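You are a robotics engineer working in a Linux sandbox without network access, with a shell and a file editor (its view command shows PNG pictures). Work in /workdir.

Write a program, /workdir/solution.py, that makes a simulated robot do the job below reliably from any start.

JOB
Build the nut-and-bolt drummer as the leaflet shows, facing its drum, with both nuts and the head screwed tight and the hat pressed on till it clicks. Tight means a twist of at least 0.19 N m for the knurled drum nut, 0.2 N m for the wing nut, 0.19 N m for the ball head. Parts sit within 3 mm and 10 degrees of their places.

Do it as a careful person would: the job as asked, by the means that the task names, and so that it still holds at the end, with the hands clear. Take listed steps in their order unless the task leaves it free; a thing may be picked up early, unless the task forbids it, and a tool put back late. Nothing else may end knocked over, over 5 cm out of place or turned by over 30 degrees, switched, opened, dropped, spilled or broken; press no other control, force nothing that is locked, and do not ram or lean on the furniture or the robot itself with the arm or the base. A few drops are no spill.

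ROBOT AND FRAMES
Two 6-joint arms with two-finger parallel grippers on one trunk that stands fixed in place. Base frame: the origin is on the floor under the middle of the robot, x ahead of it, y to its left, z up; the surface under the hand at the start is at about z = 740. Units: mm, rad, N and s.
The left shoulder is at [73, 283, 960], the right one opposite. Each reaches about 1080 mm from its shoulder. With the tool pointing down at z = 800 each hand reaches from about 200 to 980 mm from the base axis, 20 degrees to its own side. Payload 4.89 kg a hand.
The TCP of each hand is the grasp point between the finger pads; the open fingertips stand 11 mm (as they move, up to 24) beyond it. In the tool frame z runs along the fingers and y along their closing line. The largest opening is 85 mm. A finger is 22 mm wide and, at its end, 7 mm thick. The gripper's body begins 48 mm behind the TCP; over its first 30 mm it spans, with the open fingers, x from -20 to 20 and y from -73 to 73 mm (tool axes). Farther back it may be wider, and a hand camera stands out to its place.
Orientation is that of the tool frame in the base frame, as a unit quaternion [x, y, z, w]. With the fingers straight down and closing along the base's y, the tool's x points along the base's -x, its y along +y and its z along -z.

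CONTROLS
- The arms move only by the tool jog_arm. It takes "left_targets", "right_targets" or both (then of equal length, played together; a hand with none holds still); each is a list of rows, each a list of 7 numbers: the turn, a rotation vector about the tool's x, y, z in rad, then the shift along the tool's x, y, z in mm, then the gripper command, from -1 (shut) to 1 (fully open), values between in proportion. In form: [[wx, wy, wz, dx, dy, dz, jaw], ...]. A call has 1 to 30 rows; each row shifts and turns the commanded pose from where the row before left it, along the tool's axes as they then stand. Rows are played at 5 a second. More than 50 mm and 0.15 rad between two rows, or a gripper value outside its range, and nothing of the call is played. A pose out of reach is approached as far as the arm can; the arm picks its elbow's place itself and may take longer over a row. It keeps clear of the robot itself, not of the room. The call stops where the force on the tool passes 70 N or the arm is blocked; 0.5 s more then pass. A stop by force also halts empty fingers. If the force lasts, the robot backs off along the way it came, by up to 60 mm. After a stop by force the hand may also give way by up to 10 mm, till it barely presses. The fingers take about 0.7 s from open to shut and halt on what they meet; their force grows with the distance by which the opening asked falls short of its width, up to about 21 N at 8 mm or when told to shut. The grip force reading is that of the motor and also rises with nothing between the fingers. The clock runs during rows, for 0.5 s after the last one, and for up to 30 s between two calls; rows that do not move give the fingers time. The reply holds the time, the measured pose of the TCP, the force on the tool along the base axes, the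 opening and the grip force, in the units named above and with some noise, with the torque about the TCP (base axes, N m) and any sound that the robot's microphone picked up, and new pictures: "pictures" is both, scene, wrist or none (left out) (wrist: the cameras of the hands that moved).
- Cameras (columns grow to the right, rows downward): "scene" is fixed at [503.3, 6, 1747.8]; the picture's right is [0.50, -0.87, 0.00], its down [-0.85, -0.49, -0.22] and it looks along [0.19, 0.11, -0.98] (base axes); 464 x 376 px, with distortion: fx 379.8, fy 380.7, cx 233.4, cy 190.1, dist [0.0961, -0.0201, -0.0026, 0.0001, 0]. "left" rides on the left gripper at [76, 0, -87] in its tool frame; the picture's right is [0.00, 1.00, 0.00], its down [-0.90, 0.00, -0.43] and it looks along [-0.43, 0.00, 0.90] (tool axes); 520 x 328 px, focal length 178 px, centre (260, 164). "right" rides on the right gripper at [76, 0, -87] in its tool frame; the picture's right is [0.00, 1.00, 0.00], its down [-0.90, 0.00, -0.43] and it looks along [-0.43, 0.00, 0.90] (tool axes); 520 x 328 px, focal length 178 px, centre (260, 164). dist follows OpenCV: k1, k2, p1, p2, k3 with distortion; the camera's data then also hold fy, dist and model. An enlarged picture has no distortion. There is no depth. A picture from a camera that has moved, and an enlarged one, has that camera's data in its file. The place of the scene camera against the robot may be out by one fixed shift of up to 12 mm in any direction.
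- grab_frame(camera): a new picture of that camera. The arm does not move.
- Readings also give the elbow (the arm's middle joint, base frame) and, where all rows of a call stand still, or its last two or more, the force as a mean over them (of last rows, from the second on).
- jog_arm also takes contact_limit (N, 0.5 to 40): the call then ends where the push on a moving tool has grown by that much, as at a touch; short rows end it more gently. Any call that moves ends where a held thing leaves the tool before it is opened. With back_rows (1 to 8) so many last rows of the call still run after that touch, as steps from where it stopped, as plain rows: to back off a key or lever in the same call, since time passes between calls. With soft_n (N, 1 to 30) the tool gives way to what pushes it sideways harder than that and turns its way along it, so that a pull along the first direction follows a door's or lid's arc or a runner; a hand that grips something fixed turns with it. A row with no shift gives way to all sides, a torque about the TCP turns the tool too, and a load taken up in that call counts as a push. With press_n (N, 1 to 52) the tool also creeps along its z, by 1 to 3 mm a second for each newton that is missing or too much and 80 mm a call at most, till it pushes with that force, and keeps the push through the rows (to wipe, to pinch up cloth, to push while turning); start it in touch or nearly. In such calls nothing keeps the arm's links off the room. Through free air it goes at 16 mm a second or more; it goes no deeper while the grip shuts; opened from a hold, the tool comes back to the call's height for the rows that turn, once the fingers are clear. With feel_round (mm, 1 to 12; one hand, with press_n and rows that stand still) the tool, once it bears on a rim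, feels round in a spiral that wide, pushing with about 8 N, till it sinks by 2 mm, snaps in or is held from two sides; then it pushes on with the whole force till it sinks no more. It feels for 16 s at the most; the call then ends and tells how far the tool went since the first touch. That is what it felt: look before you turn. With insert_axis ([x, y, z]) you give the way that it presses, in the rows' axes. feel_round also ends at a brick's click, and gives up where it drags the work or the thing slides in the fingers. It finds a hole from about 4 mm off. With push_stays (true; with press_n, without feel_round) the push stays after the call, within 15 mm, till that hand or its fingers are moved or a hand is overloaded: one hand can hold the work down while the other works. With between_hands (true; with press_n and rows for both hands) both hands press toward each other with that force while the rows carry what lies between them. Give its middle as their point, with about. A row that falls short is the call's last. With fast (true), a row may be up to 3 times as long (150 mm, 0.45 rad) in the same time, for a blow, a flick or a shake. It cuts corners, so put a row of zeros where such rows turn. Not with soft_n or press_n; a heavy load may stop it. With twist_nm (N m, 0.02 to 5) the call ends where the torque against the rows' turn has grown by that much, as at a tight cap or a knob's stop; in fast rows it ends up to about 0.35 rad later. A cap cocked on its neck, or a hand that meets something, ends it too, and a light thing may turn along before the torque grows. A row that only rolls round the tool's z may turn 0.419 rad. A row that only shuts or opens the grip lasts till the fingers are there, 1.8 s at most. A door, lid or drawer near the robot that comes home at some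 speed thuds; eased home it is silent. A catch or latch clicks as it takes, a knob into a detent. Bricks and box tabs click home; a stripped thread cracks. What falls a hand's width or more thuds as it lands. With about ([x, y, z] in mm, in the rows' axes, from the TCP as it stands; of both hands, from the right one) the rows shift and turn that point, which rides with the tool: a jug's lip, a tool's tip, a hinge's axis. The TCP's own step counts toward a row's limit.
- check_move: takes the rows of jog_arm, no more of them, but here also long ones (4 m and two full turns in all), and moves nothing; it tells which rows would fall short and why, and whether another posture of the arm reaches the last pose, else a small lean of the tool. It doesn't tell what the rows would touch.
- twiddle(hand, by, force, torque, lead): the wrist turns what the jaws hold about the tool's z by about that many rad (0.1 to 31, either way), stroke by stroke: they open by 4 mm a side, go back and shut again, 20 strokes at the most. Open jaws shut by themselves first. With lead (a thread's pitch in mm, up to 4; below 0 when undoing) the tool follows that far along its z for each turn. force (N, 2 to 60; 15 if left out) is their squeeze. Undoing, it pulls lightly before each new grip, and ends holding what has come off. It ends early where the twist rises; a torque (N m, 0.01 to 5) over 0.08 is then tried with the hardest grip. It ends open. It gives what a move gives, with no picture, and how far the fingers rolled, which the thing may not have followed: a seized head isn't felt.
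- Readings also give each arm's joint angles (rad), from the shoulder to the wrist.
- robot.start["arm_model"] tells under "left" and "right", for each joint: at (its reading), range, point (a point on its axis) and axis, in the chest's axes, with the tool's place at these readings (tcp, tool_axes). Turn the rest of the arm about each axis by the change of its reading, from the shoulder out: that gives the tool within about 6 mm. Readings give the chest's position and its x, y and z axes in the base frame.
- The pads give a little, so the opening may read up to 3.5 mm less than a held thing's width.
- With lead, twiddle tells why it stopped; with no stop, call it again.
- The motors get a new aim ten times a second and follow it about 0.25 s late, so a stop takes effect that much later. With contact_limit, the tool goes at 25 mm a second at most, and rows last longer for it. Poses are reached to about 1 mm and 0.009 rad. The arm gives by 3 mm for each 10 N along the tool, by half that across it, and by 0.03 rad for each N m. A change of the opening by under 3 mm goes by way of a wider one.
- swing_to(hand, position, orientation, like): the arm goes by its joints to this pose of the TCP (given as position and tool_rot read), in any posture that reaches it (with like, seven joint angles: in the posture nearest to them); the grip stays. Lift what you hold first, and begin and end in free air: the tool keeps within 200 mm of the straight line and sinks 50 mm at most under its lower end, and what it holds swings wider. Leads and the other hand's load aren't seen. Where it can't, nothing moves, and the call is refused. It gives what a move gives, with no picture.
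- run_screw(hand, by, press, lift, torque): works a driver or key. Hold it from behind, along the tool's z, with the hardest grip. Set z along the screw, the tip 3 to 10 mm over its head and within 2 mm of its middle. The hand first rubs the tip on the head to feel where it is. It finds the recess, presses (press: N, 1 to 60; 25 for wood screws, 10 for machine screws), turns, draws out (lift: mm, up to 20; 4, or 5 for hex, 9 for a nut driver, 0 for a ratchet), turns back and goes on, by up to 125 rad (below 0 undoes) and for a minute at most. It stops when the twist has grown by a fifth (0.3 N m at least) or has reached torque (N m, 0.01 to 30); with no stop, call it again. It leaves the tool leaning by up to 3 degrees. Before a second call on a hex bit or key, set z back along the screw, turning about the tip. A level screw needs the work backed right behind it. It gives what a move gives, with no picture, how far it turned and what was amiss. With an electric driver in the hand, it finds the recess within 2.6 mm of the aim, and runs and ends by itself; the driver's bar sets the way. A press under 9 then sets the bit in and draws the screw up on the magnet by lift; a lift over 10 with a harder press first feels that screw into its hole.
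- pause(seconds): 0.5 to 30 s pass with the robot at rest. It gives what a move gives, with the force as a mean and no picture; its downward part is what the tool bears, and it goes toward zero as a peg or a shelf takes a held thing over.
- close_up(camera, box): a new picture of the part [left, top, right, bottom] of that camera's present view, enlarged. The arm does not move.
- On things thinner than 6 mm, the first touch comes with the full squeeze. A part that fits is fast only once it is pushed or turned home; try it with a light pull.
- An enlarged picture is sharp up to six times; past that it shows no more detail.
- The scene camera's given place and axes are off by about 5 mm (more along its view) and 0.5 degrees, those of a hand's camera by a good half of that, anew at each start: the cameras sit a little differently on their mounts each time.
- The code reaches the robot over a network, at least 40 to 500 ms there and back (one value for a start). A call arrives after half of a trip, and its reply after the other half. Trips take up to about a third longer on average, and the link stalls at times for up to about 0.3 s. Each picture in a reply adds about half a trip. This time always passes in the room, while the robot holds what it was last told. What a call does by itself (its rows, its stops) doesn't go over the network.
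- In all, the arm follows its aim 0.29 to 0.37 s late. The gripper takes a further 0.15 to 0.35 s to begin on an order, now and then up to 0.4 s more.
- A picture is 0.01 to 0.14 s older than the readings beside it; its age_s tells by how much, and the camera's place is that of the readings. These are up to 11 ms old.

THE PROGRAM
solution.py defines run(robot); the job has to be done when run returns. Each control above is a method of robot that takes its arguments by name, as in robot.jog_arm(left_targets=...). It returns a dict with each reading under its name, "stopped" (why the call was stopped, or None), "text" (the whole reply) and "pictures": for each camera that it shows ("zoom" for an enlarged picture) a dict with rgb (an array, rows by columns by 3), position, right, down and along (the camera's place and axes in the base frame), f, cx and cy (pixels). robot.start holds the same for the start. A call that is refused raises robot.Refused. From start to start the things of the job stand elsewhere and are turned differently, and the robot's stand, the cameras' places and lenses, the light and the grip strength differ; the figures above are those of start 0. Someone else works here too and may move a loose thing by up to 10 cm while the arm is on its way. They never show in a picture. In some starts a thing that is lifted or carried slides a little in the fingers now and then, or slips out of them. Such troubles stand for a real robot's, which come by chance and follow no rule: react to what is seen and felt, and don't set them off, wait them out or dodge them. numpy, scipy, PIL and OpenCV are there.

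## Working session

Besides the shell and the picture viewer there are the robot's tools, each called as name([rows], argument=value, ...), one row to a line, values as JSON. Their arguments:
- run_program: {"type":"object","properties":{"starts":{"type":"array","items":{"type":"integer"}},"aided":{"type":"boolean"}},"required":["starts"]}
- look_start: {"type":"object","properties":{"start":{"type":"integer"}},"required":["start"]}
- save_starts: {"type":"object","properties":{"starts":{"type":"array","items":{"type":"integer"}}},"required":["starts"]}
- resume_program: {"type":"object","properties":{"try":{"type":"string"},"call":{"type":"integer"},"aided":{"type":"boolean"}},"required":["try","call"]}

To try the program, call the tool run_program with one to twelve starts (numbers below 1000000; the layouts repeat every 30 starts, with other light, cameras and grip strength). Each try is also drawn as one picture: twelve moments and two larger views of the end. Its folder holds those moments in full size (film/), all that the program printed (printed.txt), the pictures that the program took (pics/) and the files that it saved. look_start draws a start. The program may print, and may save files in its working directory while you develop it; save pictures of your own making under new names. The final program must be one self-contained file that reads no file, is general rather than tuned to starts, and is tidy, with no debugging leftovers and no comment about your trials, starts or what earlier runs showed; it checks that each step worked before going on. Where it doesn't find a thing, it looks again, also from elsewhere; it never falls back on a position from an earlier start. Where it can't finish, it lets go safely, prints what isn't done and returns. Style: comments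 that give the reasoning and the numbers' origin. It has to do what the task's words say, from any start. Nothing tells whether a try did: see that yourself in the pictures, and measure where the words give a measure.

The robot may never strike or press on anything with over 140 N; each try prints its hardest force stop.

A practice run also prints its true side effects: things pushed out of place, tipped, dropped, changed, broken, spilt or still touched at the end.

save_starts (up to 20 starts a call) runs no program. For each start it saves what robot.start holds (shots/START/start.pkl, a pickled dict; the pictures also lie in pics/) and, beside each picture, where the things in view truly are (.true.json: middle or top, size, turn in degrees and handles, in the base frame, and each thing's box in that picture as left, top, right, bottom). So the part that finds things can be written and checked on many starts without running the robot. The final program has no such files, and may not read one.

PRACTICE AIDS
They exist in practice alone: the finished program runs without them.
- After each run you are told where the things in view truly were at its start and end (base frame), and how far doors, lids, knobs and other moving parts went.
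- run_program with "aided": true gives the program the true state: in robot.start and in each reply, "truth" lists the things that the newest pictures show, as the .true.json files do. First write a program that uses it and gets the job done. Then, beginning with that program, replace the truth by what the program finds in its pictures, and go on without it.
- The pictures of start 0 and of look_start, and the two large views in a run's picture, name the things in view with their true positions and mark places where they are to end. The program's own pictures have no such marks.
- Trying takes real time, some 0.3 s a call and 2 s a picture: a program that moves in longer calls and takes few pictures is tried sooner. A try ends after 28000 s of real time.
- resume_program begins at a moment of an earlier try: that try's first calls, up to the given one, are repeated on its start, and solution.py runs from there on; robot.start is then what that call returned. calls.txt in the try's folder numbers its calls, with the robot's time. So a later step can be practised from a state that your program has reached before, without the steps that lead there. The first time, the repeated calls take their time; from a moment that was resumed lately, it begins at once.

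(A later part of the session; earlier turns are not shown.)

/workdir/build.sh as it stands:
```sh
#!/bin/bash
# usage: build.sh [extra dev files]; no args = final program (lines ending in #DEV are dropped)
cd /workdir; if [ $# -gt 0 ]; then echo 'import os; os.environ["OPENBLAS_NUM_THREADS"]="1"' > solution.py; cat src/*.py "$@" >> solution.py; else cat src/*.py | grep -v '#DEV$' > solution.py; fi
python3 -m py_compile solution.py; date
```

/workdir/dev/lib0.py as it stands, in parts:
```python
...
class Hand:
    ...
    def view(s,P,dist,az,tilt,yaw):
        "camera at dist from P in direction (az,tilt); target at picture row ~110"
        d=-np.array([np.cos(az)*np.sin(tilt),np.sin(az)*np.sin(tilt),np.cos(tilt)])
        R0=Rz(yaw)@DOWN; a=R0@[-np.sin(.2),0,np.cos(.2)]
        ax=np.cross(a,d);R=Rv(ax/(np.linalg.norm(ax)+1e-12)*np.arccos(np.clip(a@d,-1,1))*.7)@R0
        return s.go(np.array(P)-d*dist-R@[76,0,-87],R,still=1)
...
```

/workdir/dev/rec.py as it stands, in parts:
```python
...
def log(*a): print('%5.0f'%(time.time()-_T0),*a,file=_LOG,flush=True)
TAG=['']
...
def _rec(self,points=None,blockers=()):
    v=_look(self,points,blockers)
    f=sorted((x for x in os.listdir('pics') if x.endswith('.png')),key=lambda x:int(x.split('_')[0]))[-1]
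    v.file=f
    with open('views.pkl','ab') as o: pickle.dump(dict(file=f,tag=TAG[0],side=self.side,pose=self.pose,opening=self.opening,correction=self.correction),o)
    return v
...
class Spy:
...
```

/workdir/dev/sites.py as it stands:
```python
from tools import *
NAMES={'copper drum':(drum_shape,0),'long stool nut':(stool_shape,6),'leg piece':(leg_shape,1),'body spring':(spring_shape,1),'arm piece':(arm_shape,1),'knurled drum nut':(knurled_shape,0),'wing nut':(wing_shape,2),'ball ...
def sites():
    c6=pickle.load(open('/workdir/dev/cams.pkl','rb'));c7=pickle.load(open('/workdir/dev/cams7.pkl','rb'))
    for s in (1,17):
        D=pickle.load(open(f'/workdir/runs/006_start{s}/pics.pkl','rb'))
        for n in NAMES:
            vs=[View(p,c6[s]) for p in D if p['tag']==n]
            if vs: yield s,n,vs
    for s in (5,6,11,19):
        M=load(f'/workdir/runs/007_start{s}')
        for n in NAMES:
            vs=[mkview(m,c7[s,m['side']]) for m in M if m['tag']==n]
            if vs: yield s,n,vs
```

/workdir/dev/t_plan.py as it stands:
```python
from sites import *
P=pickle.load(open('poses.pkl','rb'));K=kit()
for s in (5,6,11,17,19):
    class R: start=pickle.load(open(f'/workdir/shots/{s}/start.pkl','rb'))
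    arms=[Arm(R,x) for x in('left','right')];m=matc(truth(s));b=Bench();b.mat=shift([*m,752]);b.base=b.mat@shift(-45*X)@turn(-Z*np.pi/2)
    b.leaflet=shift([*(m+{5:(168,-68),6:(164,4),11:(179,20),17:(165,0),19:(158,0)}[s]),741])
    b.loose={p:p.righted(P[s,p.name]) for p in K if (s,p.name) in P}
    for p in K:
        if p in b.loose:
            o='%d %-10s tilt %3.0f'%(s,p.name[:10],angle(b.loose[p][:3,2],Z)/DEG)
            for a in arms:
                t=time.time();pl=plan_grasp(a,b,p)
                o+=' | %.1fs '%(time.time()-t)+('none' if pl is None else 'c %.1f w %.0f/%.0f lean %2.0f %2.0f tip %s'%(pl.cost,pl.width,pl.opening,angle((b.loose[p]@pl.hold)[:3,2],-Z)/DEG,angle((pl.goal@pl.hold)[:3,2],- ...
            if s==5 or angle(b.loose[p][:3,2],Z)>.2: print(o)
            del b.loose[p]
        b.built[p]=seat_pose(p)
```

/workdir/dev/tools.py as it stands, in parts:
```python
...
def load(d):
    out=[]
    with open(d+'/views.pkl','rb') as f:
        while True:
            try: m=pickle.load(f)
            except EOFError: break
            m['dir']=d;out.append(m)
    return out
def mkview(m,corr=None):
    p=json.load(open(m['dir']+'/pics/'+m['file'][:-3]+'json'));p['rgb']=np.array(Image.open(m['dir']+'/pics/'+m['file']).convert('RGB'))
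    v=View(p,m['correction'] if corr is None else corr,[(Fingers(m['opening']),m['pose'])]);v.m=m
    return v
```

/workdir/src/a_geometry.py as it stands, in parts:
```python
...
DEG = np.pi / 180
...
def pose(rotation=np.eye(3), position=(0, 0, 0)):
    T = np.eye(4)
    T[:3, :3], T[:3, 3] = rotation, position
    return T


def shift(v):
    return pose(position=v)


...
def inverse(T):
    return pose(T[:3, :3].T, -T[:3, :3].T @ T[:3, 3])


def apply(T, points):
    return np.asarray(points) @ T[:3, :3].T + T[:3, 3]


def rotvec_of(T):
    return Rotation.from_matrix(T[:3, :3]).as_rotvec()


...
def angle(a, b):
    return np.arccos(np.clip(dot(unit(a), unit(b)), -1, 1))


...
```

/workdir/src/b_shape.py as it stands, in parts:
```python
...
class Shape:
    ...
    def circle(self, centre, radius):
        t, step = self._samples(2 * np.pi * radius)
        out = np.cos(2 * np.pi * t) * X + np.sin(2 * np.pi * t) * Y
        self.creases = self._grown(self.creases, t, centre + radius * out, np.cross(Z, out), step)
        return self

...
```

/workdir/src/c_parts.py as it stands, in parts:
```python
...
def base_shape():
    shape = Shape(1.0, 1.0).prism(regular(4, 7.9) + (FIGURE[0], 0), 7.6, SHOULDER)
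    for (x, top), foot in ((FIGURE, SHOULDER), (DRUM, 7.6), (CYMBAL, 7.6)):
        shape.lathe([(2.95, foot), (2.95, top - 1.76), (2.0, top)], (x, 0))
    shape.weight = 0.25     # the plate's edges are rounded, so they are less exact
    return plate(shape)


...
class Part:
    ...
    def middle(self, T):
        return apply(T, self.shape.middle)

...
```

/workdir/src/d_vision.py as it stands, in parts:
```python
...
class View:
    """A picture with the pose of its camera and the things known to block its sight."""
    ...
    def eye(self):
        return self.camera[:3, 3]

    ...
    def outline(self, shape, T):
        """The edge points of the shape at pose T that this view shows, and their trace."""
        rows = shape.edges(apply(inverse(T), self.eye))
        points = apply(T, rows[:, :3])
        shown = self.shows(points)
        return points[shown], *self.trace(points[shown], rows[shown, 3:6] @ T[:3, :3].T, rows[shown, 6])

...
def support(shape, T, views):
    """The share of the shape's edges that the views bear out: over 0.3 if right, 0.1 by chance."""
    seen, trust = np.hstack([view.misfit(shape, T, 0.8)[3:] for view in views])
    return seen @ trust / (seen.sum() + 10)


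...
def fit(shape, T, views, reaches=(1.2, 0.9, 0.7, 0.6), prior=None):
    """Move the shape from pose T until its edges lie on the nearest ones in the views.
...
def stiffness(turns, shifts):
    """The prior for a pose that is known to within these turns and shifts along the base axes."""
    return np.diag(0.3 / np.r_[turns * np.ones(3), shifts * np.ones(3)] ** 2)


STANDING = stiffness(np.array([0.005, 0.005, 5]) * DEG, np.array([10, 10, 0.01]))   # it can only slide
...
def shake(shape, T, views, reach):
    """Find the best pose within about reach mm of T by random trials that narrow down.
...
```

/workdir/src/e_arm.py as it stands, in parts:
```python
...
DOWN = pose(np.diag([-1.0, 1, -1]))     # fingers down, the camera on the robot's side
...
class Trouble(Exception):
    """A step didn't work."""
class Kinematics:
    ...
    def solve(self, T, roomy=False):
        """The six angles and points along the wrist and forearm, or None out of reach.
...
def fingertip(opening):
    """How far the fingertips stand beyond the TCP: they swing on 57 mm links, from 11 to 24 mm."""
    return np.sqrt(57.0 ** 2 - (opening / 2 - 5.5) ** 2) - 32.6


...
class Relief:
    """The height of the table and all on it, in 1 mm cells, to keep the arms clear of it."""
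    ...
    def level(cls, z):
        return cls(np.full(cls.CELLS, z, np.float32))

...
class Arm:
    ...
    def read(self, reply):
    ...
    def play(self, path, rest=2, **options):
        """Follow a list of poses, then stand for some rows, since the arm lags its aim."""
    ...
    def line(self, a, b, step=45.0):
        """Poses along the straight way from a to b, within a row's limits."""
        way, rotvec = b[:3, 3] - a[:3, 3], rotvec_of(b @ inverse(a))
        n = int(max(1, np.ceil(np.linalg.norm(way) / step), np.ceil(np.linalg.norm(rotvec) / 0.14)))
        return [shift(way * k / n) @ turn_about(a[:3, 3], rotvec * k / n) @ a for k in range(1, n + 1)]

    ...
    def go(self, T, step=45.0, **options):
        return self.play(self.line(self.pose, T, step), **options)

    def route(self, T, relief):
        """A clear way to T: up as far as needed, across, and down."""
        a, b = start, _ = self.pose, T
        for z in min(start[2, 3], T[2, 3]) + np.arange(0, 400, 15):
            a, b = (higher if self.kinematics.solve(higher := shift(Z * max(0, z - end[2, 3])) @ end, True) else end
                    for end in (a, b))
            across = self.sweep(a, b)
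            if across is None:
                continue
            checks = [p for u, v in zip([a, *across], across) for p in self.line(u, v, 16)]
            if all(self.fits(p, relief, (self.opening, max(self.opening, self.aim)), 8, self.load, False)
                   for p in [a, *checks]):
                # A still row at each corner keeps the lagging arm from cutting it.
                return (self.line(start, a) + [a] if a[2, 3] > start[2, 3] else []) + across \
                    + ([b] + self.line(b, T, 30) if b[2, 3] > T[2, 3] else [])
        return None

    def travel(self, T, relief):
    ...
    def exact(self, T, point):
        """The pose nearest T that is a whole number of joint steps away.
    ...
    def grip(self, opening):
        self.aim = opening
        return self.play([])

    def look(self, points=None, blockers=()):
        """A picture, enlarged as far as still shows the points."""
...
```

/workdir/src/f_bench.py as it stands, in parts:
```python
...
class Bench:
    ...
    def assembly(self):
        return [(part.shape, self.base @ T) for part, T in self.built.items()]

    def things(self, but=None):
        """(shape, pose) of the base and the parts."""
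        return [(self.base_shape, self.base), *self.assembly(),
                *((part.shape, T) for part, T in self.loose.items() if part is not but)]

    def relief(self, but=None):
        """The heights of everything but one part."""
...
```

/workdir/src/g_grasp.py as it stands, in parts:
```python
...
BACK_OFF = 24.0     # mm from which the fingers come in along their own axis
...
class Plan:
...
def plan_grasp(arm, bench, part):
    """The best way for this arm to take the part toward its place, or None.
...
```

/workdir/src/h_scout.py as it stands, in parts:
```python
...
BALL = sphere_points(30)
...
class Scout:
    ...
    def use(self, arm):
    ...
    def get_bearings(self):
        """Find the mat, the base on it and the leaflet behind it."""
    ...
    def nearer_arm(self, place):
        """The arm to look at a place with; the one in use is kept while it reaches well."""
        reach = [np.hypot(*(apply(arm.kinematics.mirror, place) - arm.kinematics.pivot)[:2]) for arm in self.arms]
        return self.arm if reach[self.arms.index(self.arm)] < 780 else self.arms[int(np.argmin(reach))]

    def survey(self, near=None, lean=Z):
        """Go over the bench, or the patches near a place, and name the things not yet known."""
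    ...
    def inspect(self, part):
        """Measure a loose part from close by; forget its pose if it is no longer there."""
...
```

```bash
cd /workdir && cat > dev/ed.py <<'E'
def sub(f,a,b):
    f='/workdir/'+f;s=open(f).read(); assert s.count(a)==1,(f,a,s.count(a)); open(f,'w').write(s.replace(a,b))
E
python3 - <<'E'
import sys;sys.path.insert(0,'dev')
from ed import sub
f='src/e_arm.py'
sub(f,'''        a, b = start, _ = self.pose, T
        for z in min(start[2, 3], T[2, 3]) + np.arange(0, 400, 15):
            a, b = (higher if self.kinematics.solve(higher := shift(Z * max(0, z - end[2, 3])) @ end, True) else end
                    for end in (a, b))
''','''        def lifted(end, z):
            higher = shift(Z * max(0, z - end[2, 3])) @ end
            return higher if self.kinematics.solve(higher, roomy=True) else end

        start, a, b = self.pose, self.pose, T
        for z in min(start[2, 3], T[2, 3]) + np.arange(0, 400, 15):
            a, b = lifted(a, z), lifted(b, z)
''')
sub('dev/tools.py',"v=View(p,m['correction']","v=View(p,m.get('bias',np.zeros(3)),m['correction']")
sub('dev/sites.py',"View(p,c6[s])","View(p,np.zeros(3),c6[s],())")
sub('dev/rec.py',"correction=self.correction)","correction=self.correction,bias=self.bias)")
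E
cat > src/i_build.py <<'E'


# ----------------------------------------------------------------------------
# Building.
# ----------------------------------------------------------------------------

TOUCH = 4.0         # N that count as a touch: well over the force noise of 0.6 N


class Mishap(Exception):
    """A part isn't where it should be by now, and has to be looked for again."""


class Builder(Scout):

    def prepare(self, part):
        """Find the part, bring the handier arm to it and plan the grasp."""
        bench = self.bench
        plans = [(plan.cost + 0.5 * (arm is not self.arm), arm.side, arm)
                 for arm in self.arms if (plan := plan_grasp(arm, bench, part))]
        log('plans', [p[:2] for p in plans]) #DEV
        self.use(min(plans)[2] if plans else self.nearer_arm(part.middle(bench.loose[part])))
        if not self.inspect(part):
            raise Mishap
        plan = plan_grasp(self.arm, bench, part)
        if plan is None:
            raise Trouble(f"no hand can get hold of the {part.name}")
        log('plan', self.arm.side, round(plan.cost, 2), plan.width, plan.opening, 'final', plan.final, 'lean', angle((bench.loose[part] @ plan.hold)[:3, 2], -Z) // DEG, angle((plan.goal @ plan.hold)[:3, 2], -Z) // DEG, 'tip', apply(plan.hold, Z * fingertip(plan.width)), 'goal', plan.goal[:3, 3]) #DEV
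        return plan

    def look_at(self, part, T, margin=8):
        return self.arm.look(part.middle(T) + (part.shape.radius + margin) * BALL, self.bench.things(but=part))

    def pick(self, part, plan):
        arm, bench = self.arm, self.bench
        arm.aim = plan.opening
        T = bench.loose[part]
        arm.travel(T @ plan.hold @ shift(-BACK_OFF * Z), bench.relief())
        views = [self.look_at(part, T)]
        seen = fit(part.shape, T, views, prior=(T, stiffness(1 * DEG, 0.4)))
        log('last look', views[0].file, round(support(part.shape, T, views), 2), round(support(part.shape, seen, views), 2), part.middle(seen) - part.middle(T)) #DEV
        del bench.loose[part]
        if support(part.shape, seen, views) < 0.2:
            raise Mishap
        grasp = shift(part.middle(seen) - part.middle(T)) @ T @ plan.hold
        stopped = arm.go(arm.exact(grasp, Z * fingertip(plan.width)), 4, contact_limit=TOUCH)["stopped"]
        arm.grip(max(0, plan.width - 10))
        arm.play([])
        log('gripped', stopped, arm.opening, apply(inverse(grasp), arm.pose[:3, 3])) #DEV
        arm.go(shift(20 * Z) @ arm.pose, 7)
        arm.load = apply(inverse(plan.hold), part.cloud)
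        if not -4.5 < arm.opening - plan.width < 2.5:
            raise Mishap

    def see_held(self, part, hold, reach):
        """The pose of the held part."""
        arm = self.arm
        T = arm.pose @ inverse(hold)
        views = [self.look_at(part, T)]
        axes = np.kron(np.eye(2), arm.pose[:3, :3])
        prior = (T, axes @ stiffness(np.array([0.3, 1.5, 1]) * DEG, np.array([1, 0.3, 0.5])) @ axes.T)
        options = [fit(part.shape, start, views, prior=prior) for start in (T, shake(part.shape, T, views, reach))]
        scores = [support(part.shape, option, views) for option in options]
        seen = options[np.argmax(scores)]
        log('held', views[0].file, np.round(scores, 2), 'tool shift', (part.middle(seen) - part.middle(T)) @ arm.pose[:3, :3], 'turn', rotvec_of(seen @ inverse(T)) @ arm.pose[:3, :3] / DEG) #DEV
        show(views[0], [(part.shape, seen)]) #DEV
        return seen

    def see_base(self, blockers):
        arm, bench = self.arm, self.bench
        views = [arm.look(apply(bench.base, 1.1 * bench.base_shape.corners), [*bench.assembly(), *blockers])]
        T = fit(bench.base_shape, bench.base, views, (2, 1.5, 1, 1), (bench.base, STANDING))
        log('base', views[0].file, round(support(bench.base_shape, T, views), 2), (T - bench.base)[:3, 3], rotvec_of(T @ inverse(bench.base)) / DEG) #DEV
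        bench.base = self.base_seen_by[arm] = T

    def offer(self, part, plan):
        arm, bench = self.arm, self.bench
        seat = inverse(bench.base) @ plan.goal
        seat[2, 3] = part.seat
        hold = plan.hold
        arm.travel(shift(Z * (part.reach + 12)) @ bench.base @ seat @ hold, bench.relief())
        for reach in (3, 1.5):
            T = self.see_held(part, hold, reach)
            hold = inverse(T) @ arm.pose
            self.see_base([(part.shape, T)])
            log('miss', apply(inverse(bench.base @ seat) @ T, Z * part.mouth)) #DEV
            mouth = apply(inverse(hold), Z * part.mouth)
            arm.go(arm.exact(shift(Z * (part.reach + 3)) @ bench.base @ seat @ hold, mouth), 5)
        return seat, hold

    def lower(self, goal, hold, step=4):
        arm = self.arm
        point = inverse(hold)[:3, 3]
        reply = arm.play([arm.exact(T, point) for T in arm.line(arm.pose, goal @ hold, step)], contact_limit=TOUCH)
        left = (inverse(goal) @ arm.pose @ inverse(hold))[:3, 3]
        log('lowered', reply['stopped'], left, arm.force) #DEV
        return left[2]

    def release(self, opening):
        arm = self.arm
        arm.grip(opening)
        arm.play([])
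        arm.load = None
        arm.go(arm.pose @ shift(-BACK_OFF * Z), 8)

    def mount(self, part, plan):
        arm, bench = self.arm, self.bench
        slide_down = (inverse(bench.base) @ plan.goal)[2, 3] - part.seat
        seat, hold = self.offer(part, plan)
        self.lower(shift(Z * (slide_down + 0.5)) @ bench.base @ seat, hold)
        if part.twist or part.snaps:
            raise Trouble("todo")
        self.release(plan.opening)
        T = bench.base @ seat
        views = [self.look_at(part, T)]
        seen = fit(part.shape, shake(part.shape, T, views, 2), views, prior=(T, stiffness(1.5 * DEG, np.array([.3, .3, 2]))))
        log('seated', views[0].file, round(support(part.shape, seen, views), 2), (inverse(T) @ seen)[:3, 3], rotvec_of(inverse(T) @ seen) / DEG) #DEV
        show(views[0], [(part.shape, seen)]) #DEV
        bench.built[part] = seat

    def install(self, part):
        plan = self.prepare(part)
        self.pick(part, plan)
        self.mount(part, plan)
E
cat >> dev/rec.py <<'E'
os.makedirs('fits',exist_ok=True)
def show(view,items):
    im=cv2.resize(view.rgb.astype(np.uint8),None,fx=2,fy=2,interpolation=cv2.INTER_CUBIC)
    for shape,T in items:
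        for p in (view.outline(shape,T)[1]+.5)*2: cv2.circle(im,(int(p[0]),int(p[1])),1,(255,0,255),-1)
    cv2.imwrite('fits/'+view.file.split('_')[0]+'.jpg',im[...,::-1])
class _P(pickle.Pickler):
    def persistent_id(s,o):
        if isinstance(o,Spy): return ('robot',)
        if isinstance(o,Part): return ('part',o.name)
        if isinstance(o,Arm): return ('arm',o.side)
        if isinstance(o,Plan): return ('plan',vars(o))
def save(s,name,**extra):
    r=s.arm.robot
    with open('state_%s.pkl'%name,'wb') as f:
        pickle.dump({k:v for k,v in s.start0.items()},f)
        _P(f).dump(dict(s={k:v for k,v in vars(s).items() if k not in('bench','start0')},b={k:v for k,v in vars(s.bench).items() if 'shape' not in k},arms=[{k:v for k,v in vars(a).items() if k!='kinematics'} for a in s.arms],extra=extra,n=r.n))
    log('SAVED',name,r.n)
def fresh(robot):
    s=Builder(Spy(robot));s.start0=dict(robot.start);return s
def restore(robot,path):
    r=Spy(robot);f=open('/workdir/runs/'+path+'.pkl','rb');r.start=pickle.load(f);s=Builder(r);s.start0=r.start
    class U(pickle.Unpickler):
        def persistent_load(u,i): return r if i[0]=='robot' else Plan(**i[1]) if i[0]=='plan' else next(p for p in s.parts if p.name==i[1]) if i[0]=='part' else s.arms[i[1]=='right']
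    d=U(f).load();vars(s).update(d['s']);vars(s.bench).update(d['b']);r.n=d['n']
    for a,v in zip(s.arms,d['arms']):
        vars(a).update(v)
        if a.side+'_position' in robot.start: a.read(robot.start)
    return s,d['extra']
E
cat > dev/x2.py <<'E'
def run(robot):
    s=fresh(robot)
    s.get_bearings();s.survey()
    try:
        for k,p in enumerate(s.parts):
            save(s,str(k));TAG[0]=p.name;s.install(p)
    except Exception: log(traceback.format_exc())
    save(s,'end')
E
./build.sh dev/rec.py dev/x2.py && cd dev && timeout 250 python3 t_plan.py
```

```text
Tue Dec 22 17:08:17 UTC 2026
5 copper dru tilt  19 | 2.1s c 0.5 w 42/52 lean  4 15 tip [-3. -2.  5.] | 0.1s c 0.5 w 42/52 lean  4 15 tip [-3. -2.  5.]
5 drum skin  tilt   0 | 0.2s c 0.9 w 44/54 lean  0  0 tip [ 0.  0. -3.] | 0.2s c 0.9 w 44/54 lean  0  0 tip [ 0.  0. -3.]
5 knurled dr tilt  91 | 0.4s c 5.3 w 24/34 lean 32 60 tip [-2. -1. 12.] | 0.4s c 5.3 w 24/34 lean 32 60 tip [-2. -1. 12.]
5 cymbal tub tilt   0 | 0.2s c 0.4 w 12/22 lean  0  0 tip [ 0.  0. 22.] | 0.1s c 0.4 w 12/22 lean  0  0 tip [ 0.  0. 22.]
5 cymbal     tilt   0 | 0.2s c 1.4 w 48/58 lean 15 15 tip [-1.  1. -4.] | 0.1s c 1.1 w 48/58 lean  0  0 tip [ 0.  0. -6.]
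5 wing nut   tilt   1 | 0.1s c 0.7 w 13/23 lean  1  0 tip [0. 0. 2.] | 0.1s c 0.7 w 13/23 lean  1  0 tip [0. 0. 2.]
5 long stool tilt   1 | 0.2s c 0.7 w 24/34 lean  1  0 tip [ 0.  0. 19.] | 0.1s c 0.7 w 24/34 lean  1  0 tip [ 0.  0. 19.]
5 leg piece  tilt  32 | 0.1s c 0.8 w 25/35 lean 17 15 tip [-0.  0. -0.] | 0.8s none
5 body sprin tilt   0 | 0.2s c 0.4 w 20/30 lean  0  0 tip [0. 0. 6.] | 0.1s c 0.4 w 20/30 lean  0  0 tip [0. 0. 6.]
5 arm piece  tilt   5 | 0.2s c 1.1 w 21/31 lean 13 15 tip [-0.  1.  6.] | 0.2s c 1.1 w 21/31 lean 13 15 tip [-0.  1.  6.]
5 ball head  tilt   1 | 0.3s c 1.3 w 27/37 lean  1  0 tip [0. 0. 6.] | 0.1s c 1.3 w 27/37 lean  1  0 tip [0. 0. 6.]
5 hat        tilt   0 | 0.2s c 0.9 w 19/29 lean  0  0 tip [0. 0. 3.] | 0.1s c 0.9 w 19/29 lean  0  0 tip [0. 0. 3.]
6 leg piece  tilt  19 | 0.1s c 0.7 w 25/35 lean  4 15 tip [-0.  0. -0.] | 0.1s c 0.7 w 25/35 lean  4 15 tip [-0.  0. -0.]
6 arm piece  tilt  25 | 0.1s c 2.0 w 21/31 lean 15 15 tip [5. 3. 8.] | 0.1s c 2.0 w 21/31 lean 15 15 tip [5. 3. 8.]
6 ball head  tilt 130 | 0.8s c 10.4 w 27/32 lean 21 61 tip [-3. -2. 20.] | 0.2s c 8.1 w 27/37 lean  6 45 tip [ 2.  2. 18.]
11 leg piece  tilt  42 | 0.1s c 1.1 w 25/35 lean 20 30 tip [-2.  0.  3.] | 0.1s c 1.1 w 25/35 lean 20 30 tip [-2.  0.  3.]
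11 arm piece  tilt  23 | 0.1s c 1.1 w 21/31 lean 23  0 tip [0. 0. 6.] | 0.1s c 1.1 w 21/31 lean 23  0 tip [0. 0. 6.]
11 ball head  tilt  82 | 0.3s c 10.4 w 27/37 lean 10 10 tip [ 2.  6. 13.] | 0.3s c 10.8 w 27/37 lean 24 24 tip [-0.  4. 16.]
17 long stool tilt  90 | 0.3s c 10.0 w 28/38 lean  2  2 tip [-4. -8. 14.] | 0.3s c 10.0 w 28/38 lean  2  2 tip [-4. -8. 14.]
17 leg piece  tilt  32 | 0.1s c 0.8 w 25/35 lean 17 15 tip [-0.  0. -0.] | 0.1s c 0.8 w 25/35 lean 17 15 tip [-0.  0. -0.]
17 body sprin tilt  89 | 0.2s c 2.1 w 20/30 lean 30 60 tip [-0. -0. 12.] | 0.2s c 1.8 w 20/30 lean 30 60 tip [ 1.  1. 18.]
17 arm piece  tilt  24 | 0.1s c 1.4 w 21/31 lean 18 15 tip [-1.  0.  8.] | 0.1s c 1.4 w 21/31 lean 24  0 tip [-0.  6.  6.]
19 copper dru tilt  19 | 1.5s c 0.5 w 42/52 lean  4 15 tip [ 1. -3.  5.] | 0.1s c 0.5 w 42/52 lean  4 15 tip [ 1. -3.  5.]
19 long stool tilt  89 | 0.3s c 10.0 w 28/38 lean  1  1 tip [-9.  0. 14.] | 0.4s c 10.0 w 28/38 lean  1  1 tip [-9.  0. 14.]
19 leg piece  tilt  46 | 0.1s c 0.9 w 25/35 lean 16 30 tip [-2.  0. -1.] | 0.1s c 0.9 w 25/35 lean 16 30 tip [-2.  0. -1.]
19 body sprin tilt  55 | 0.2s c 1.3 w 20/30 lean  5 60 tip [ 4.  7. 14.] | 0.3s c 1.9 w 20/30 lean 26 60 tip [ 0.  1. 12.]
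19 arm piece  tilt  24 | 0.1s c 1.3 w 21/31 lean 24  0 tip [ 0. -6.  6.] | 0.1s c 1.3 w 21/31 lean 24  0 tip [ 0. -6.  6.]
```

run_program(starts=[1,7], aided=true)

```text
start 1: the program ran to its end; ended at 350 s after 235 calls; force stops 0; side effects: none; picture: runs/009_start1/film.png
truly, at the start (base frame, mm): copper drum middle [534.0, 101.0, 758.0], turned 36.0 degrees; drum skin middle [620.0, -155.0, 764.0], turned -90.0 degrees; cymbal tube middle [700.0, -70.0, 786.0], turned -90.0 degrees; cymbal middle [705.0, -155.0, 765.0], turned -90.0 degrees; long stool nut middle [662.0, 360.0, 765.0], turned 131.0 degrees; leg piece middle [740.0, -1.0, 759.0], turned -60.0 degrees; body spring middle [582.0, 184.0, 770.0], turned -31.0 degrees; arm piece middle [793.0, 284.0, 756.0], turned 69.0 degrees; knurled drum nut middle [532.0, 167.0, 747.0], turned -106.0 degrees; wing nut middle [760.0, 211.0, 760.0], turned 179.0 degrees; ball head middle [781.0, 140.0, 767.0], turned -132.0 degrees; hat middle [806.0, 83.0, 758.0], turned 45.0 degrees; red t-shirt middle [687.0, 547.0, 779.0], its own corners (two of the hem, then the upper outer ends) [[713.0, 486.0, 745.0], [666.0, 537.0, 745.0], [699.0, 654.0, 745.0], [728.0, 571.0, 745.0]], the middle of its top edge [706.0, 562.0, 823.0], 17% lying open; folded blue t-shirt middle [670.0, -378.0, 771.0], turned -89.0 degrees; folded blue t-shirt middle [678.0, -373.0, 750.0], turned -91.0 degrees; drummer base middle [645.0, 80.0, 804.0], turned -90.0 degrees
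truly, at the end (base frame, mm): copper drum middle [645.0, 68.0, 777.0], turned 88.0 degrees; drum skin middle [645.0, 68.0, 796.0], turned -131.0 degrees; cymbal tube middle [700.0, -70.0, 786.0], turned -90.0 degrees; cymbal middle [705.0, -155.0, 765.0], turned -90.0 degrees; long stool nut middle [662.0, 360.0, 765.0], turned 131.0 degrees; leg piece middle [740.0, -1.0, 759.0], turned -60.0 degrees; body spring middle [582.0, 184.0, 770.0], turned -31.0 degrees; arm piece middle [793.0, 284.0, 756.0], turned 69.0 degrees; knurled drum nut middle [531.0, 166.0, 747.0], turned -102.0 degrees; wing nut middle [760.0, 211.0, 760.0], turned 179.0 degrees; ball head middle [781.0, 140.0, 767.0], turned -132.0 degrees; hat middle [806.0, 83.0, 758.0], turned 45.0 degrees; drummer base middle [645.0, 80.0, 804.0], turned -90.0 degrees; green work mat middle [690.0, 80.0, 767.0], turned -90.0 degrees; red t-shirt middle [687.0, 547.0, 779.0], its own corners (two of the hem, then the upper outer ends) [[713.0, 486.0, 745.0], [666.0, 537.0, 745.0], [699.0, 654.0, 745.0], [728.0, 571.0, 745.0]], the middle of its top edge [706.0, 562.0, 823.0], 17% lying open; white basket middle [675.0, 565.0, 770.0], turned -90.0 degrees

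start 7: the program ran to its end; ended at 293 s after 233 calls; force stops 0; side effects: dr drum nut is still touched; picture: runs/009_start7/film.png
truly, at the start (base frame, mm): copper drum middle [690.0, -75.0, 769.0], turned 101.0 degrees; drum skin middle [520.0, -155.0, 764.0], turned -90.0 degrees; cymbal tube middle [600.0, -70.0, 786.0], turned -90.0 degrees; cymbal middle [605.0, -155.0, 765.0], turned -90.0 degrees; long stool nut middle [492.0, 312.0, 765.0], turned -36.0 degrees; leg piece middle [442.0, 149.0, 751.0], turned 87.0 degrees; body spring middle [696.0, 178.0, 770.0], turned -168.0 degrees; arm piece middle [579.0, 253.0, 757.0], turned 75.0 degrees; knurled drum nut middle [698.0, -195.0, 758.0], turned 2.0 degrees; wing nut middle [625.0, 10.0, 760.0], turned -112.0 degrees; ball head middle [683.0, 350.0, 767.0], turned 174.0 degrees; hat middle [663.0, -144.0, 758.0], turned 78.0 degrees; drummer base middle [545.0, 80.0, 804.0], turned -90.0 degrees; green work mat middle [590.0, 80.0, 767.0], turned -90.0 degrees; folded blue t-shirt middle [570.0, -378.0, 771.0], turned -89.0 degrees; folded blue t-shirt middle [578.0, -373.0, 750.0], turned -91.0 degrees
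truly, at the end (base frame, mm): copper drum middle [545.0, 68.0, 777.0], turned 59.0 degrees; drum skin middle [544.0, 68.0, 796.0], turned -49.0 degrees; cymbal tube middle [600.0, -70.0, 786.0], turned -90.0 degrees; cymbal middle [605.0, -155.0, 765.0], turned -90.0 degrees; long stool nut middle [492.0, 312.0, 765.0], turned -36.0 degrees; leg piece middle [442.0, 149.0, 751.0], turned 87.0 degrees; body spring middle [696.0, 178.0, 770.0], turned -168.0 degrees; arm piece middle [579.0, 253.0, 757.0], turned 75.0 degrees; knurled drum nut middle [545.0, 68.0, 811.0], turned 4.0 degrees; wing nut middle [625.0, 10.0, 760.0], turned -112.0 degrees; ball head middle [683.0, 350.0, 767.0], turned 174.0 degrees; hat middle [663.0, -144.0, 758.0], turned 78.0 degrees; drummer base middle [545.0, 80.0, 804.0], turned -90.0 degrees; green work mat middle [590.0, 80.0, 767.0], turned -90.0 degrees; drummer leaflet middle [858.0, 110.0, 873.0], turned -92.0 degrees; folded blue t-shirt middle [570.0, -378.0, 771.0], turned -89.0 degrees
```

```bash
cd /workdir && grep -v named runs/009_start1/log.txt; grep -v named runs/009_start7/log.txt; tail -32 runs/009_start1/calls.log | sed 's/q \[[^]]*\]//'
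```

```text
   14 base [646.4   78.78 751.  ] [np.float64(0.3561923539841897), np.float64(0.6660752953441869)]
   22 leaflet [865.25 109.58 740.01] [ 0.01 -0.02  0.67] 0.6025146056119757
   66 cal left [645.24  79.97 750.98] [  0.05  -0.   -90.1 ] [ 1.48 -1.56 -2.04] [ 0.07 -0.15 -0.18] 7 0.651591516893582
   78 leaflet [862.35 109.31 739.91] [ 0.01 -0.03  0.77] 0.6013250788221257
  156 cal right [645.1   80.19 751.36] [  0.05   0.01 -90.06] [ 3.23  0.63 -7.75] [-0.01  0.08  0.16] 7 0.6022605995591089
  175 places [663. 359.] [882. 322.] [765. 212.] [783. 140.] [787. 261.] [800.  87.] [581. 184.] [529. 112.] [534. 166.] [554.  90.] [710. -82.] [736.  14.] [739. -31.] [735.  14.] [737. -30.] [799.  82.] [ 775. -286.] [ 623. -174.] [ 702. -176.] [ 721. -135.]
  403 SAVED 0 175
  403 plans [(np.float64(0.9121026328444897), 'left'), (np.float64(0.41210263284448967), 'right')]
  418 inspect copper drum 0.65 [534.1  101.11 758.05] [-0.38  0.    0.46] 0
  418 plan right 0.41 42 52.0 final True lean 0.0 0.0 tip [0. 0. 5.] goal [645.09  68.18 759.35]
  422 last look 211_zoom.png 0.64 0.72 [-0.1  -0.14  0.04]
  428 gripped None 41.7 [ 1.05 -0.84  0.7 ]
  438 held 218_zoom.png [0.32 0.72] tool shift [-0.93 -0.12 -0.6 ] turn [ 0.06  0.28 -0.  ]
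  439 base 219_zoom.png 0.55 [ 0.26 -0.46 -0.  ] [0.   0.   0.04]
  439 miss [-0.37 -0.08 58.7 ]
  443 held 221_zoom.png [0.71 0.71] tool shift [-0.3  -0.12 -0.1 ] turn [ 0.01  0.04 -0.  ]
  447 base 222_zoom.png 0.56 [ 0.02  0.21 -0.  ] [0.   0.   0.03]
  447 miss [ 0.04  0.27 48.6 ]
  452 lowered stopped in row 6 (right hand): the force on the tool changed by as much as was asked; the commanded pose now lies on the row's line, as far along as the tool got [ 0.1   0.73 36.62] [-0.9  0.2  0.4]
  460 seated 229_zoom.png 0.77 [0.06 0.   0.32] [0.   0.08 0.  ]
  460 SAVED 1 199
  460 plans [(np.float64(1.420046635073559), 'left'), (np.float64(0.920046635073559), 'right')]
  473 inspect drum skin 0.8 [ 620.03 -154.67  764.8 ] [ 0.09 -0.13  0.14] 0
  473 plan right 0.92 44 54.0 final True lean 0.0 0.0 tip [ 0.  0. -3.] goal [645.36  67.91 800.35]
  477 last look 237_zoom.png 0.5 0.83 [-0.03 -0.37 -0.12]
  487 gripped None 43.6 [-0.16  0.64  1.74]
  497 held 244_zoom.png [0.66 0.66] tool shift [-0.3  -0.22 -0.67] turn [-0.19 -0.8  -0.03]
  498 base 245_zoom.png 0.6 [-0.3   0.07 -0.  ] [ 0.   0.  -0.1]
  498 miss [ 0.32  1.11 22.66]
  502 held 247_zoom.png [0.71 0.71] tool shift [-0.04  0.05 -0.36] turn [-0.2   0.2  -0.02]
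  503 base 248_zoom.png 0.59 [-0.03  0.01 -0.  ] [ 0.    0.   -0.11]
  503 miss [-0.12  0.17 13.82]
  508 lowered stopped in row 3 (right hand): the force on the tool changed by as much as was asked; the commanded pose now lies on the row's line, as far along as the tool got [ 0.24 -0.2   3.02] [-0.6 -0.2  0.4]
  516 seated 255_zoom.png 0.85 [-0.08  0.12 -0.08] [-0.13 -0.13 -0.  ]
  516 SAVED 2 223
  517 plans [(np.float64(1.0828928895003032), 'left'), (np.float64(0.5828928895003032), 'right')]
  528 inspect knurled drum nut 0.43 [532.27 167.21 746.92] [-0.12 -0.9   0.03] 2
  528 plan right 0.58 24.4 34.4 final True lean 2.0 0.0 tip [0. 0. 3.] goal [644.99  67.99 798.35]
  533 last look 263_zoom.png 0.45 0.47 [-0.01 -0.01 -0.21]
  541 gripped None 23.9 [-0.26  0.34  0.19]
  544 Traceback (most recent call last):
  File "solution.py", line 1811, in run
    save(s,str(k));TAG[0]=p.name;s.install(p)
                                 ~~~~~~~~~^^^
  File "solution.py", line 1745, in install
    self.pick(part, plan)
    ~~~~~~~~~^^^^^^^^^^^^
  File "solution.py", line 1675, in pick
    raise Mishap
<run_path>.Mishap

  544 SAVED end 235
   13 base [549.17  75.95 751.  ] [np.float64(0.2682508758459291), np.float64(0.5875710724468152)]
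   21 leaflet [763.36 113.79 740.02] [ 0.01 -0.01 -1.63] 0.5896681019396486
   58 cal left [545.45  80.41 750.82] [  0.09  -0.03 -89.96] [ 0.6  -0.06 -1.43] [ 0.08 -0.15 -0.2 ] 7 0.6113900197025425
   69 leaflet [761.82 112.59 739.74] [ 0.   -0.03 -1.48] 0.5752906809614086
  135 cal right [545.22  80.48 750.25] [  0.15   0.03 -89.86] [-0.48  1.2   0.19] [-0.03 -0.08 -0.14] 7 0.6229600517822956
  152 places [471. 436.] [488. 309.] [635. 478.] [683. 352.] [792. 325.] [696. 179.] [573. 230.] [433. 176.] [440. 126.] [611. -81.] [628.  12.] [675. -73.] [ 788. -108.] [ 666. -146.] [ 697. -195.] [ 524. -173.] [ 604. -175.]
  334 SAVED 0 165
  334 plans [(np.float64(0.4121027575553975), 'left'), (np.float64(0.9121027575553975), 'right')]
  350 inspect copper drum 0.71 [690.37 -74.68 768.77] [0.38 0.07 0.41] 0
  350 plan left 0.41 42 52.0 final True lean 0.0 0.0 tip [0. 0. 5.] goal [545.45  68.4  758.81]
  353 last look 197_zoom.png 0.7 0.75 [ 0.   -0.09 -0.12]
  364 gripped None 40.4 [-1.23 -0.23  0.65]
  374 held 204_zoom.png [0.71 0.71] tool shift [ 1.28  0.1  -0.55] turn [ 0.02 -0.1  -0.  ]
  375 base 205_zoom.png 0.55 [ 0.03 -0.12 -0.  ] [ 0.    0.   -0.11]
  375 miss [ 0.89  0.47 57.08]
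  378 held 207_zoom.png [0.72 0.72] tool shift [0.07 0.38 0.01] turn [-0.02 -0.   -0.  ]
  379 base 208_zoom.png 0.54 [-0.08  0.08 -0.  ] [ 0.    0.   -0.09]
  379 miss [-0.29 -1.61 48.78]
  387 lowered None [-0.58 -0.09  0.58] [-1.   0.1 -0.8]
  393 seated 215_zoom.png 0.72 [-0.52 -0.2   0.16] [ 0.01 -0.05 -0.01]
  393 SAVED 1 189
  394 plans [(np.float64(0.9194308877572426), 'left'), (np.float64(1.4194308877572426), 'right')]
  406 inspect drum skin 0.76 [ 520.57 -154.54  764.07] [0.36 0.27 0.48] 0
  406 plan left 0.92 44 54.0 final True lean 0.0 0.0 tip [ 0.  0. -3.] goal [545.31  68.34 799.81]
  409 last look 224_zoom.png 0.48 0.79 [-0.27 -0.25  0.01]
  415 gripped None 44.0 [-1.16  0.09 -0.96]
  425 held 230_zoom.png [0.27 0.7 ] tool shift [1.39 0.23 0.3 ] turn [-0.17  0.59  0.02]
  426 base 231_zoom.png 0.53 [-0.11 -0.19 -0.  ] [-0.    0.    0.35]
  426 miss [ 1.52 -1.29 20.33]
  430 held 234_zoom.png [0.72 0.72] tool shift [-0.02  0.   -0.05] turn [-0.15 -0.13  0.01]
  431 base 235_zoom.png 0.55 [-0.1  -0.06 -0.  ] [-0.    0.    0.01]
  431 miss [-0.18  0.22 13.08]
  436 lowered None [-0.25  0.36  0.87] [ 0.9  1.1 -0.5]
  441 seated 241_zoom.png 0.82 [-0.13 -0.05  0.32] [-0.03 -0.05 -0.  ]
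  441 SAVED 2 213
  442 plans [(np.float64(0.5775688024919333), 'left'), (np.float64(1.0775688024919332), 'right')]
  454 inspect knurled drum nut 0.45 [ 698.74 -194.23  757.69] [ 0.31 -0.05  0.66] 4
  454 plan left 0.58 24.4 34.4 final True lean 3.0 0.0 tip [0. 0. 3.] goal [545.16  68.09 797.81]
  458 last look 250_zoom.png 0.45 0.46 [-0.03  0.05 -0.08]
  467 gripped None 24.2 [-0.2  -0.22  0.27]
  478 held 257_zoom.png [0.45 0.51] tool shift [-0.37  0.48  0.3 ] turn [0.06 2.64 0.07]
  479 base 258_zoom.png 0.53 [0.49 0.3  0.  ] [ 0.   -0.    0.01]
  479 miss [-0.22 -0.39 20.3 ]
  484 held 260_zoom.png [0.54 0.54] tool shift [ 0.19 -0.32  0.11] turn [-0.01  1.06 -0.04]
  485 base 261_zoom.png 0.57 [-0.34 -0.24  0.  ] [-0.   -0.   -0.03]
  485 miss [0.1  0.66 8.51]
  491 lowered stopped in row 4 (left hand): the force on the tool changed by as much as was asked; the commanded pose now lies on the row's line, as far along as the tool got [-0.07  0.25  3.83] [ 0.2  0.  -0.4]
  491 Traceback (most recent call last):
  File "solution.py", line 1811, in run
    save(s,str(k));TAG[0]=p.name;s.install(p)
                                 ~~~~~~~~~^^^
  File "solution.py", line 1746, in install
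    self.mount(part, plan)
    ~~~~~~~~~~^^^^^^^^^^^^
  File "solution.py", line 1734, in mount
    raise Trouble("todo")
<run_path>.Trouble: todo

  491 SAVED end 233
186 t 279.0 jog_arm r 2  p [532.9, 100.2, 766.8] o 41.7 24.7 F [-0.3, 0.0, 0.8] M [-0.01, -0.01, 0.0]  
187 t 280.9 jog_arm r 5  p [532.7, 100.3, 786.9] o 41.7 24.8 F [0.0, 0.7, -1.4] M [0.01, 0.01, 0.0]  
188 t 283.9 jog_arm r 10  p [644.4, 67.5, 844.7] o 41.7 24.5 F [-0.2, -0.2, -1.0] M [-0.02, -0.04, -0.02]  
191 t 286.5 jog_arm r 4  p [644.6, 67.3, 834.5] o 41.7 24.9 F [-0.9, -0.7, -0.3] M [-0.01, 0.03, -0.03]  
194 t 288.8 jog_arm r 3  p [644.5, 67.1, 835.0] o 41.7 24.8 F [0.3, 0.1, -0.4] M [0.01, -0.01, 0.01]  
195 t 290.7 jog_arm r 15 {'contact_limit': 4.0} p [644.9, 67.2, 823.0] o 41.7 24.7 F [-0.9, 0.2, 0.4] M [-0.02, 0.03, 0.01]  stopped in row 6 (right hand): the force on the tool changed by as much as was asked; the commanded pose now lies on the row's line, as far along as the tool got
196 t 292.4 jog_arm r 2  p [643.9, 66.6, 823.1] o 52.2 0.0 F [0.5, 0.8, -0.1] M [0.02, 0.0, 0.01]  
197 t 293.8 jog_arm r 2  p [643.9, 66.6, 823.1] o 52.2 0.1 F [-0.1, 0.2, -0.2] M [-0.02, 0.01, -0.03]  
198 t 295.6 jog_arm r 5  p [644.3, 67.5, 846.9] o 52.2 0.0 F [-1.2, -0.1, 0.5] M [0.02, -0.01, 0.0]  
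200 t 299.9 jog_arm r 12  p [643.2, -219.8, 862.8] o 84.8 0.1 F [0.3, 0.3, 0.1] M [-0.01, -0.02, -0.02]  
202 t 302.7 jog_arm r 7  p [631.6, -24.1, 839.3] o 84.8 0.0 F [0.6, 0.1, -0.5] M [0.01, 0.01, -0.01]  
204 t 305.2 jog_arm r 6  p [680.9, -153.1, 884.3] o 84.8 0.1 F [0.3, -0.2, -0.5] M [-0.02, 0.03, 0.02]  
206 t 308.2 jog_arm r 5  p [619.7, -155.5, 807.7] o 53.9 0.1 F [-0.5, 1.0, -0.2] M [-0.03, 0.02, -0.03]  
208 t 311.4 jog_arm r 9 {'contact_limit': 4.0} p [620.2, -154.4, 780.3] o 53.9 0.0 F [-0.4, -0.7, 0.5] M [0.0, -0.01, 0.0]  
209 t 313.0 jog_arm r 2  p [620.2, -154.4, 780.5] o 43.6 25.4 F [0.5, 0.1, -0.3] M [-0.01, -0.01, -0.02]  
210 t 314.3 jog_arm r 2  p [620.2, -154.4, 780.5] o 43.6 25.4 F [1.7, -0.6, 0.0] M [-0.03, 0.0, 0.0]  
211 t 316.2 jog_arm r 5  p [620.3, -154.3, 800.4] o 43.6 25.3 F [0.7, 1.2, 0.5] M [0.0, -0.05, 0.0]  
212 t 319.9 jog_arm r 13  p [644.3, 67.3, 836.3] o 43.6 25.0 F [0.1, -0.3, 0.4] M [0.0, -0.05, -0.04]  
215 t 322.2 jog_arm r 4  p [645.2, 68.0, 827.1] o 43.6 25.1 F [0.1, 0.0, -0.1] M [-0.03, 0.0, -0.03]  
218 t 324.4 jog_arm r 3  p [645.2, 69.1, 826.4] o 43.6 25.1 F [-0.3, 0.3, -0.5] M [-0.02, 0.0, 0.03]  
219 t 325.8 jog_arm r 4 {'contact_limit': 4.0} p [644.9, 68.6, 821.8] o 43.6 25.1 F [-0.6, -0.2, 0.4] M [-0.01, -0.02, 0.01]  stopped in row 3 (right hand): the force on the tool changed by as much as was asked; the commanded pose now lies on the row's line, as far along as the tool got
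220 t 327.6 jog_arm r 2  p [644.9, 68.7, 821.9] o 53.5 0.0 F [1.0, -0.1, 0.2] M [0.0, -0.03, -0.02]  
221 t 328.9 jog_arm r 2  p [644.9, 68.7, 821.9] o 53.5 0.0 F [0.0, 0.8, 0.2] M [0.02, -0.01, 0.0]  
222 t 330.9 jog_arm r 5  p [644.7, 68.8, 846.2] o 53.5 0.0 F [-0.1, -0.3, -0.7] M [0.0, -0.02, -0.01]  
224 t 333.7 jog_arm r 5  p [544.5, 37.9, 823.0] o 85.1 0.0 F [0.4, 0.2, -0.4] M [0.04, -0.02, -0.01]  
226 t 336.2 jog_arm r 6  p [555.3, 231.0, 843.8] o 85.1 0.0 F [0.4, 0.5, 0.4] M [0.0, -0.01, 0.02]  
228 t 338.6 jog_arm r 5  p [583.8, 135.2, 865.4] o 85.1 0.0 F [0.1, 1.1, 0.0] M [0.01, -0.05, -0.02]  
230 t 341.9 jog_arm r 7  p [531.5, 169.2, 791.4] o 34.3 0.0 F [0.0, -0.4, -0.6] M [-0.02, -0.01, -0.01]  
232 t 345.0 jog_arm r 9 {'contact_limit': 4.0} p [532.2, 168.0, 766.5] o 34.3 0.0 F [-0.5, 1.2, 0.0] M [0.0, 0.0, -0.01]  
233 t 346.7 jog_arm r 2  p [532.3, 168.1, 766.5] o 23.9 25.2 F [-0.3, -0.1, 0.7] M [0.0, -0.02, -0.03]  
234 t 348.0 jog_arm r 2  p [532.3, 168.1, 766.5] o 23.9 25.0 F [0.3, 0.0, -0.1] M [0.03, -0.04, 0.02]  
235 t 349.9 jog_arm r 5  p [532.3, 168.4, 787.0] o 14.5 0.0 F [0.7, -0.3, -0.9] M [0.01, 0.01, -0.05]  
```

```bash
cd /workdir && cat > dev/x3.py <<'E'
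def run(robot):
    s=fresh(robot);a=s.arms[0]
    a.travel(shift((600,100,1000))@DOWN,Relief.level(800))
    def step(d,n=1,rest=2,**k):
        p=a.pose[:3,3].copy()
        a.read(a.robot.jog_arm(left_targets=[[0,0,0,*d,1]]*n+[[0,0,0,0,0,0,1]]*rest,**k))
        step.c=step.c+DOWN[:3,:3]@np.array(d)*n
        log(d,n,k or '','moved',a.pose[:3,3]-p,'err',a.pose[:3,3]-step.c,(a.joints/DEG).round(2))
    step.c=a.pose[:3,3].copy()
    for _ in range(3): step((0,0,0))
    for d in ((.25,0,0),(-.25,0,0),(0,.25,0),(0,-.25,0)):
        for _ in range(9): step(d)
    for _ in range(6): step((0,0,.25))
    for _ in range(3): step((0,0,5),2);step((0,0,-5),2)
    for _ in range(2): step((0,5,0),2);step((0,-5,0),2);step((0,-5,0),2);step((0,5,0),2)
    for _ in range(2): step((0,0,5),2,contact_limit=4);step((0,0,-5),2,contact_limit=4)
E
./build.sh dev/rec.py dev/x3.py
```

```text
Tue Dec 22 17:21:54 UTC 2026
```

run_program(starts=[1], aided=true)

```text
start 1: the program ran to its end; ended at 101 s after 64 calls; force stops 0; side effects: none; picture: runs/010_start1/film.png
truly, at the start (base frame, mm): copper drum middle [534.0, 101.0, 758.0], turned 36.0 degrees; drum skin middle [620.0, -155.0, 764.0], turned -90.0 degrees; cymbal tube middle [700.0, -70.0, 786.0], turned -90.0 degrees; cymbal middle [705.0, -155.0, 765.0], turned -90.0 degrees; long stool nut middle [662.0, 360.0, 765.0], turned 131.0 degrees; leg piece middle [740.0, -1.0, 759.0], turned -60.0 degrees; body spring middle [582.0, 184.0, 770.0], turned -31.0 degrees; arm piece middle [793.0, 284.0, 756.0], turned 69.0 degrees; knurled drum nut middle [532.0, 167.0, 747.0], turned -106.0 degrees; wing nut middle [760.0, 211.0, 760.0], turned 179.0 degrees; ball head middle [781.0, 140.0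, 767.0], turned -132.0 degrees; hat middle [806.0, 83.0, 758.0], turned 45.0 degrees; red t-shirt middle [687.0, 547.0, 779.0], its own corners (two of the hem, then the upper outer ends) [[713.0, 486.0, 745.0], [666.0, 537.0, 745.0], [699.0, 654.0, 745.0], [728.0, 571.0, 745.0]], the middle of its top edge [706.0, 562.0, 823.0], 17% lying open; folded blue t-shirt middle [670.0, -378.0, 771.0], turned -89.0 degrees; folded blue t-shirt middle [678.0, -373.0, 750.0], turned -91.0 degrees; drummer base middle [645.0, 80.0, 804.0], turned -90.0 degrees
truly, at the end (base frame, mm): copper drum middle [534.0, 101.0, 758.0], turned 36.0 degrees; drum skin middle [620.0, -155.0, 764.0], turned -90.0 degrees; cymbal tube middle [700.0, -70.0, 786.0], turned -90.0 degrees; cymbal middle [705.0, -155.0, 765.0], turned -90.0 degrees; long stool nut middle [662.0, 360.0, 765.0], turned 131.0 degrees; leg piece middle [740.0, -1.0, 759.0], turned -60.0 degrees; body spring middle [582.0, 184.0, 770.0], turned -31.0 degrees; arm piece middle [793.0, 284.0, 756.0], turned 69.0 degrees; knurled drum nut middle [532.0, 167.0, 747.0], turned -106.0 degrees; wing nut middle [760.0, 211.0, 760.0], turned 179.0 degrees; ball head middle [781.0, 140.0, 767.0], turned -132.0 degrees; hat middle [806.0, 83.0, 758.0], turned 45.0 degrees; drummer base middle [645.0, 80.0, 804.0], turned -90.0 degrees; green work mat middle [690.0, 80.0, 767.0], turned -90.0 degrees; folded blue t-shirt middle [670.0, -378.0, 771.0], turned -89.0 degrees; folded blue t-shirt middle [678.0, -373.0, 750.0], turned -91.0 degrees
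```

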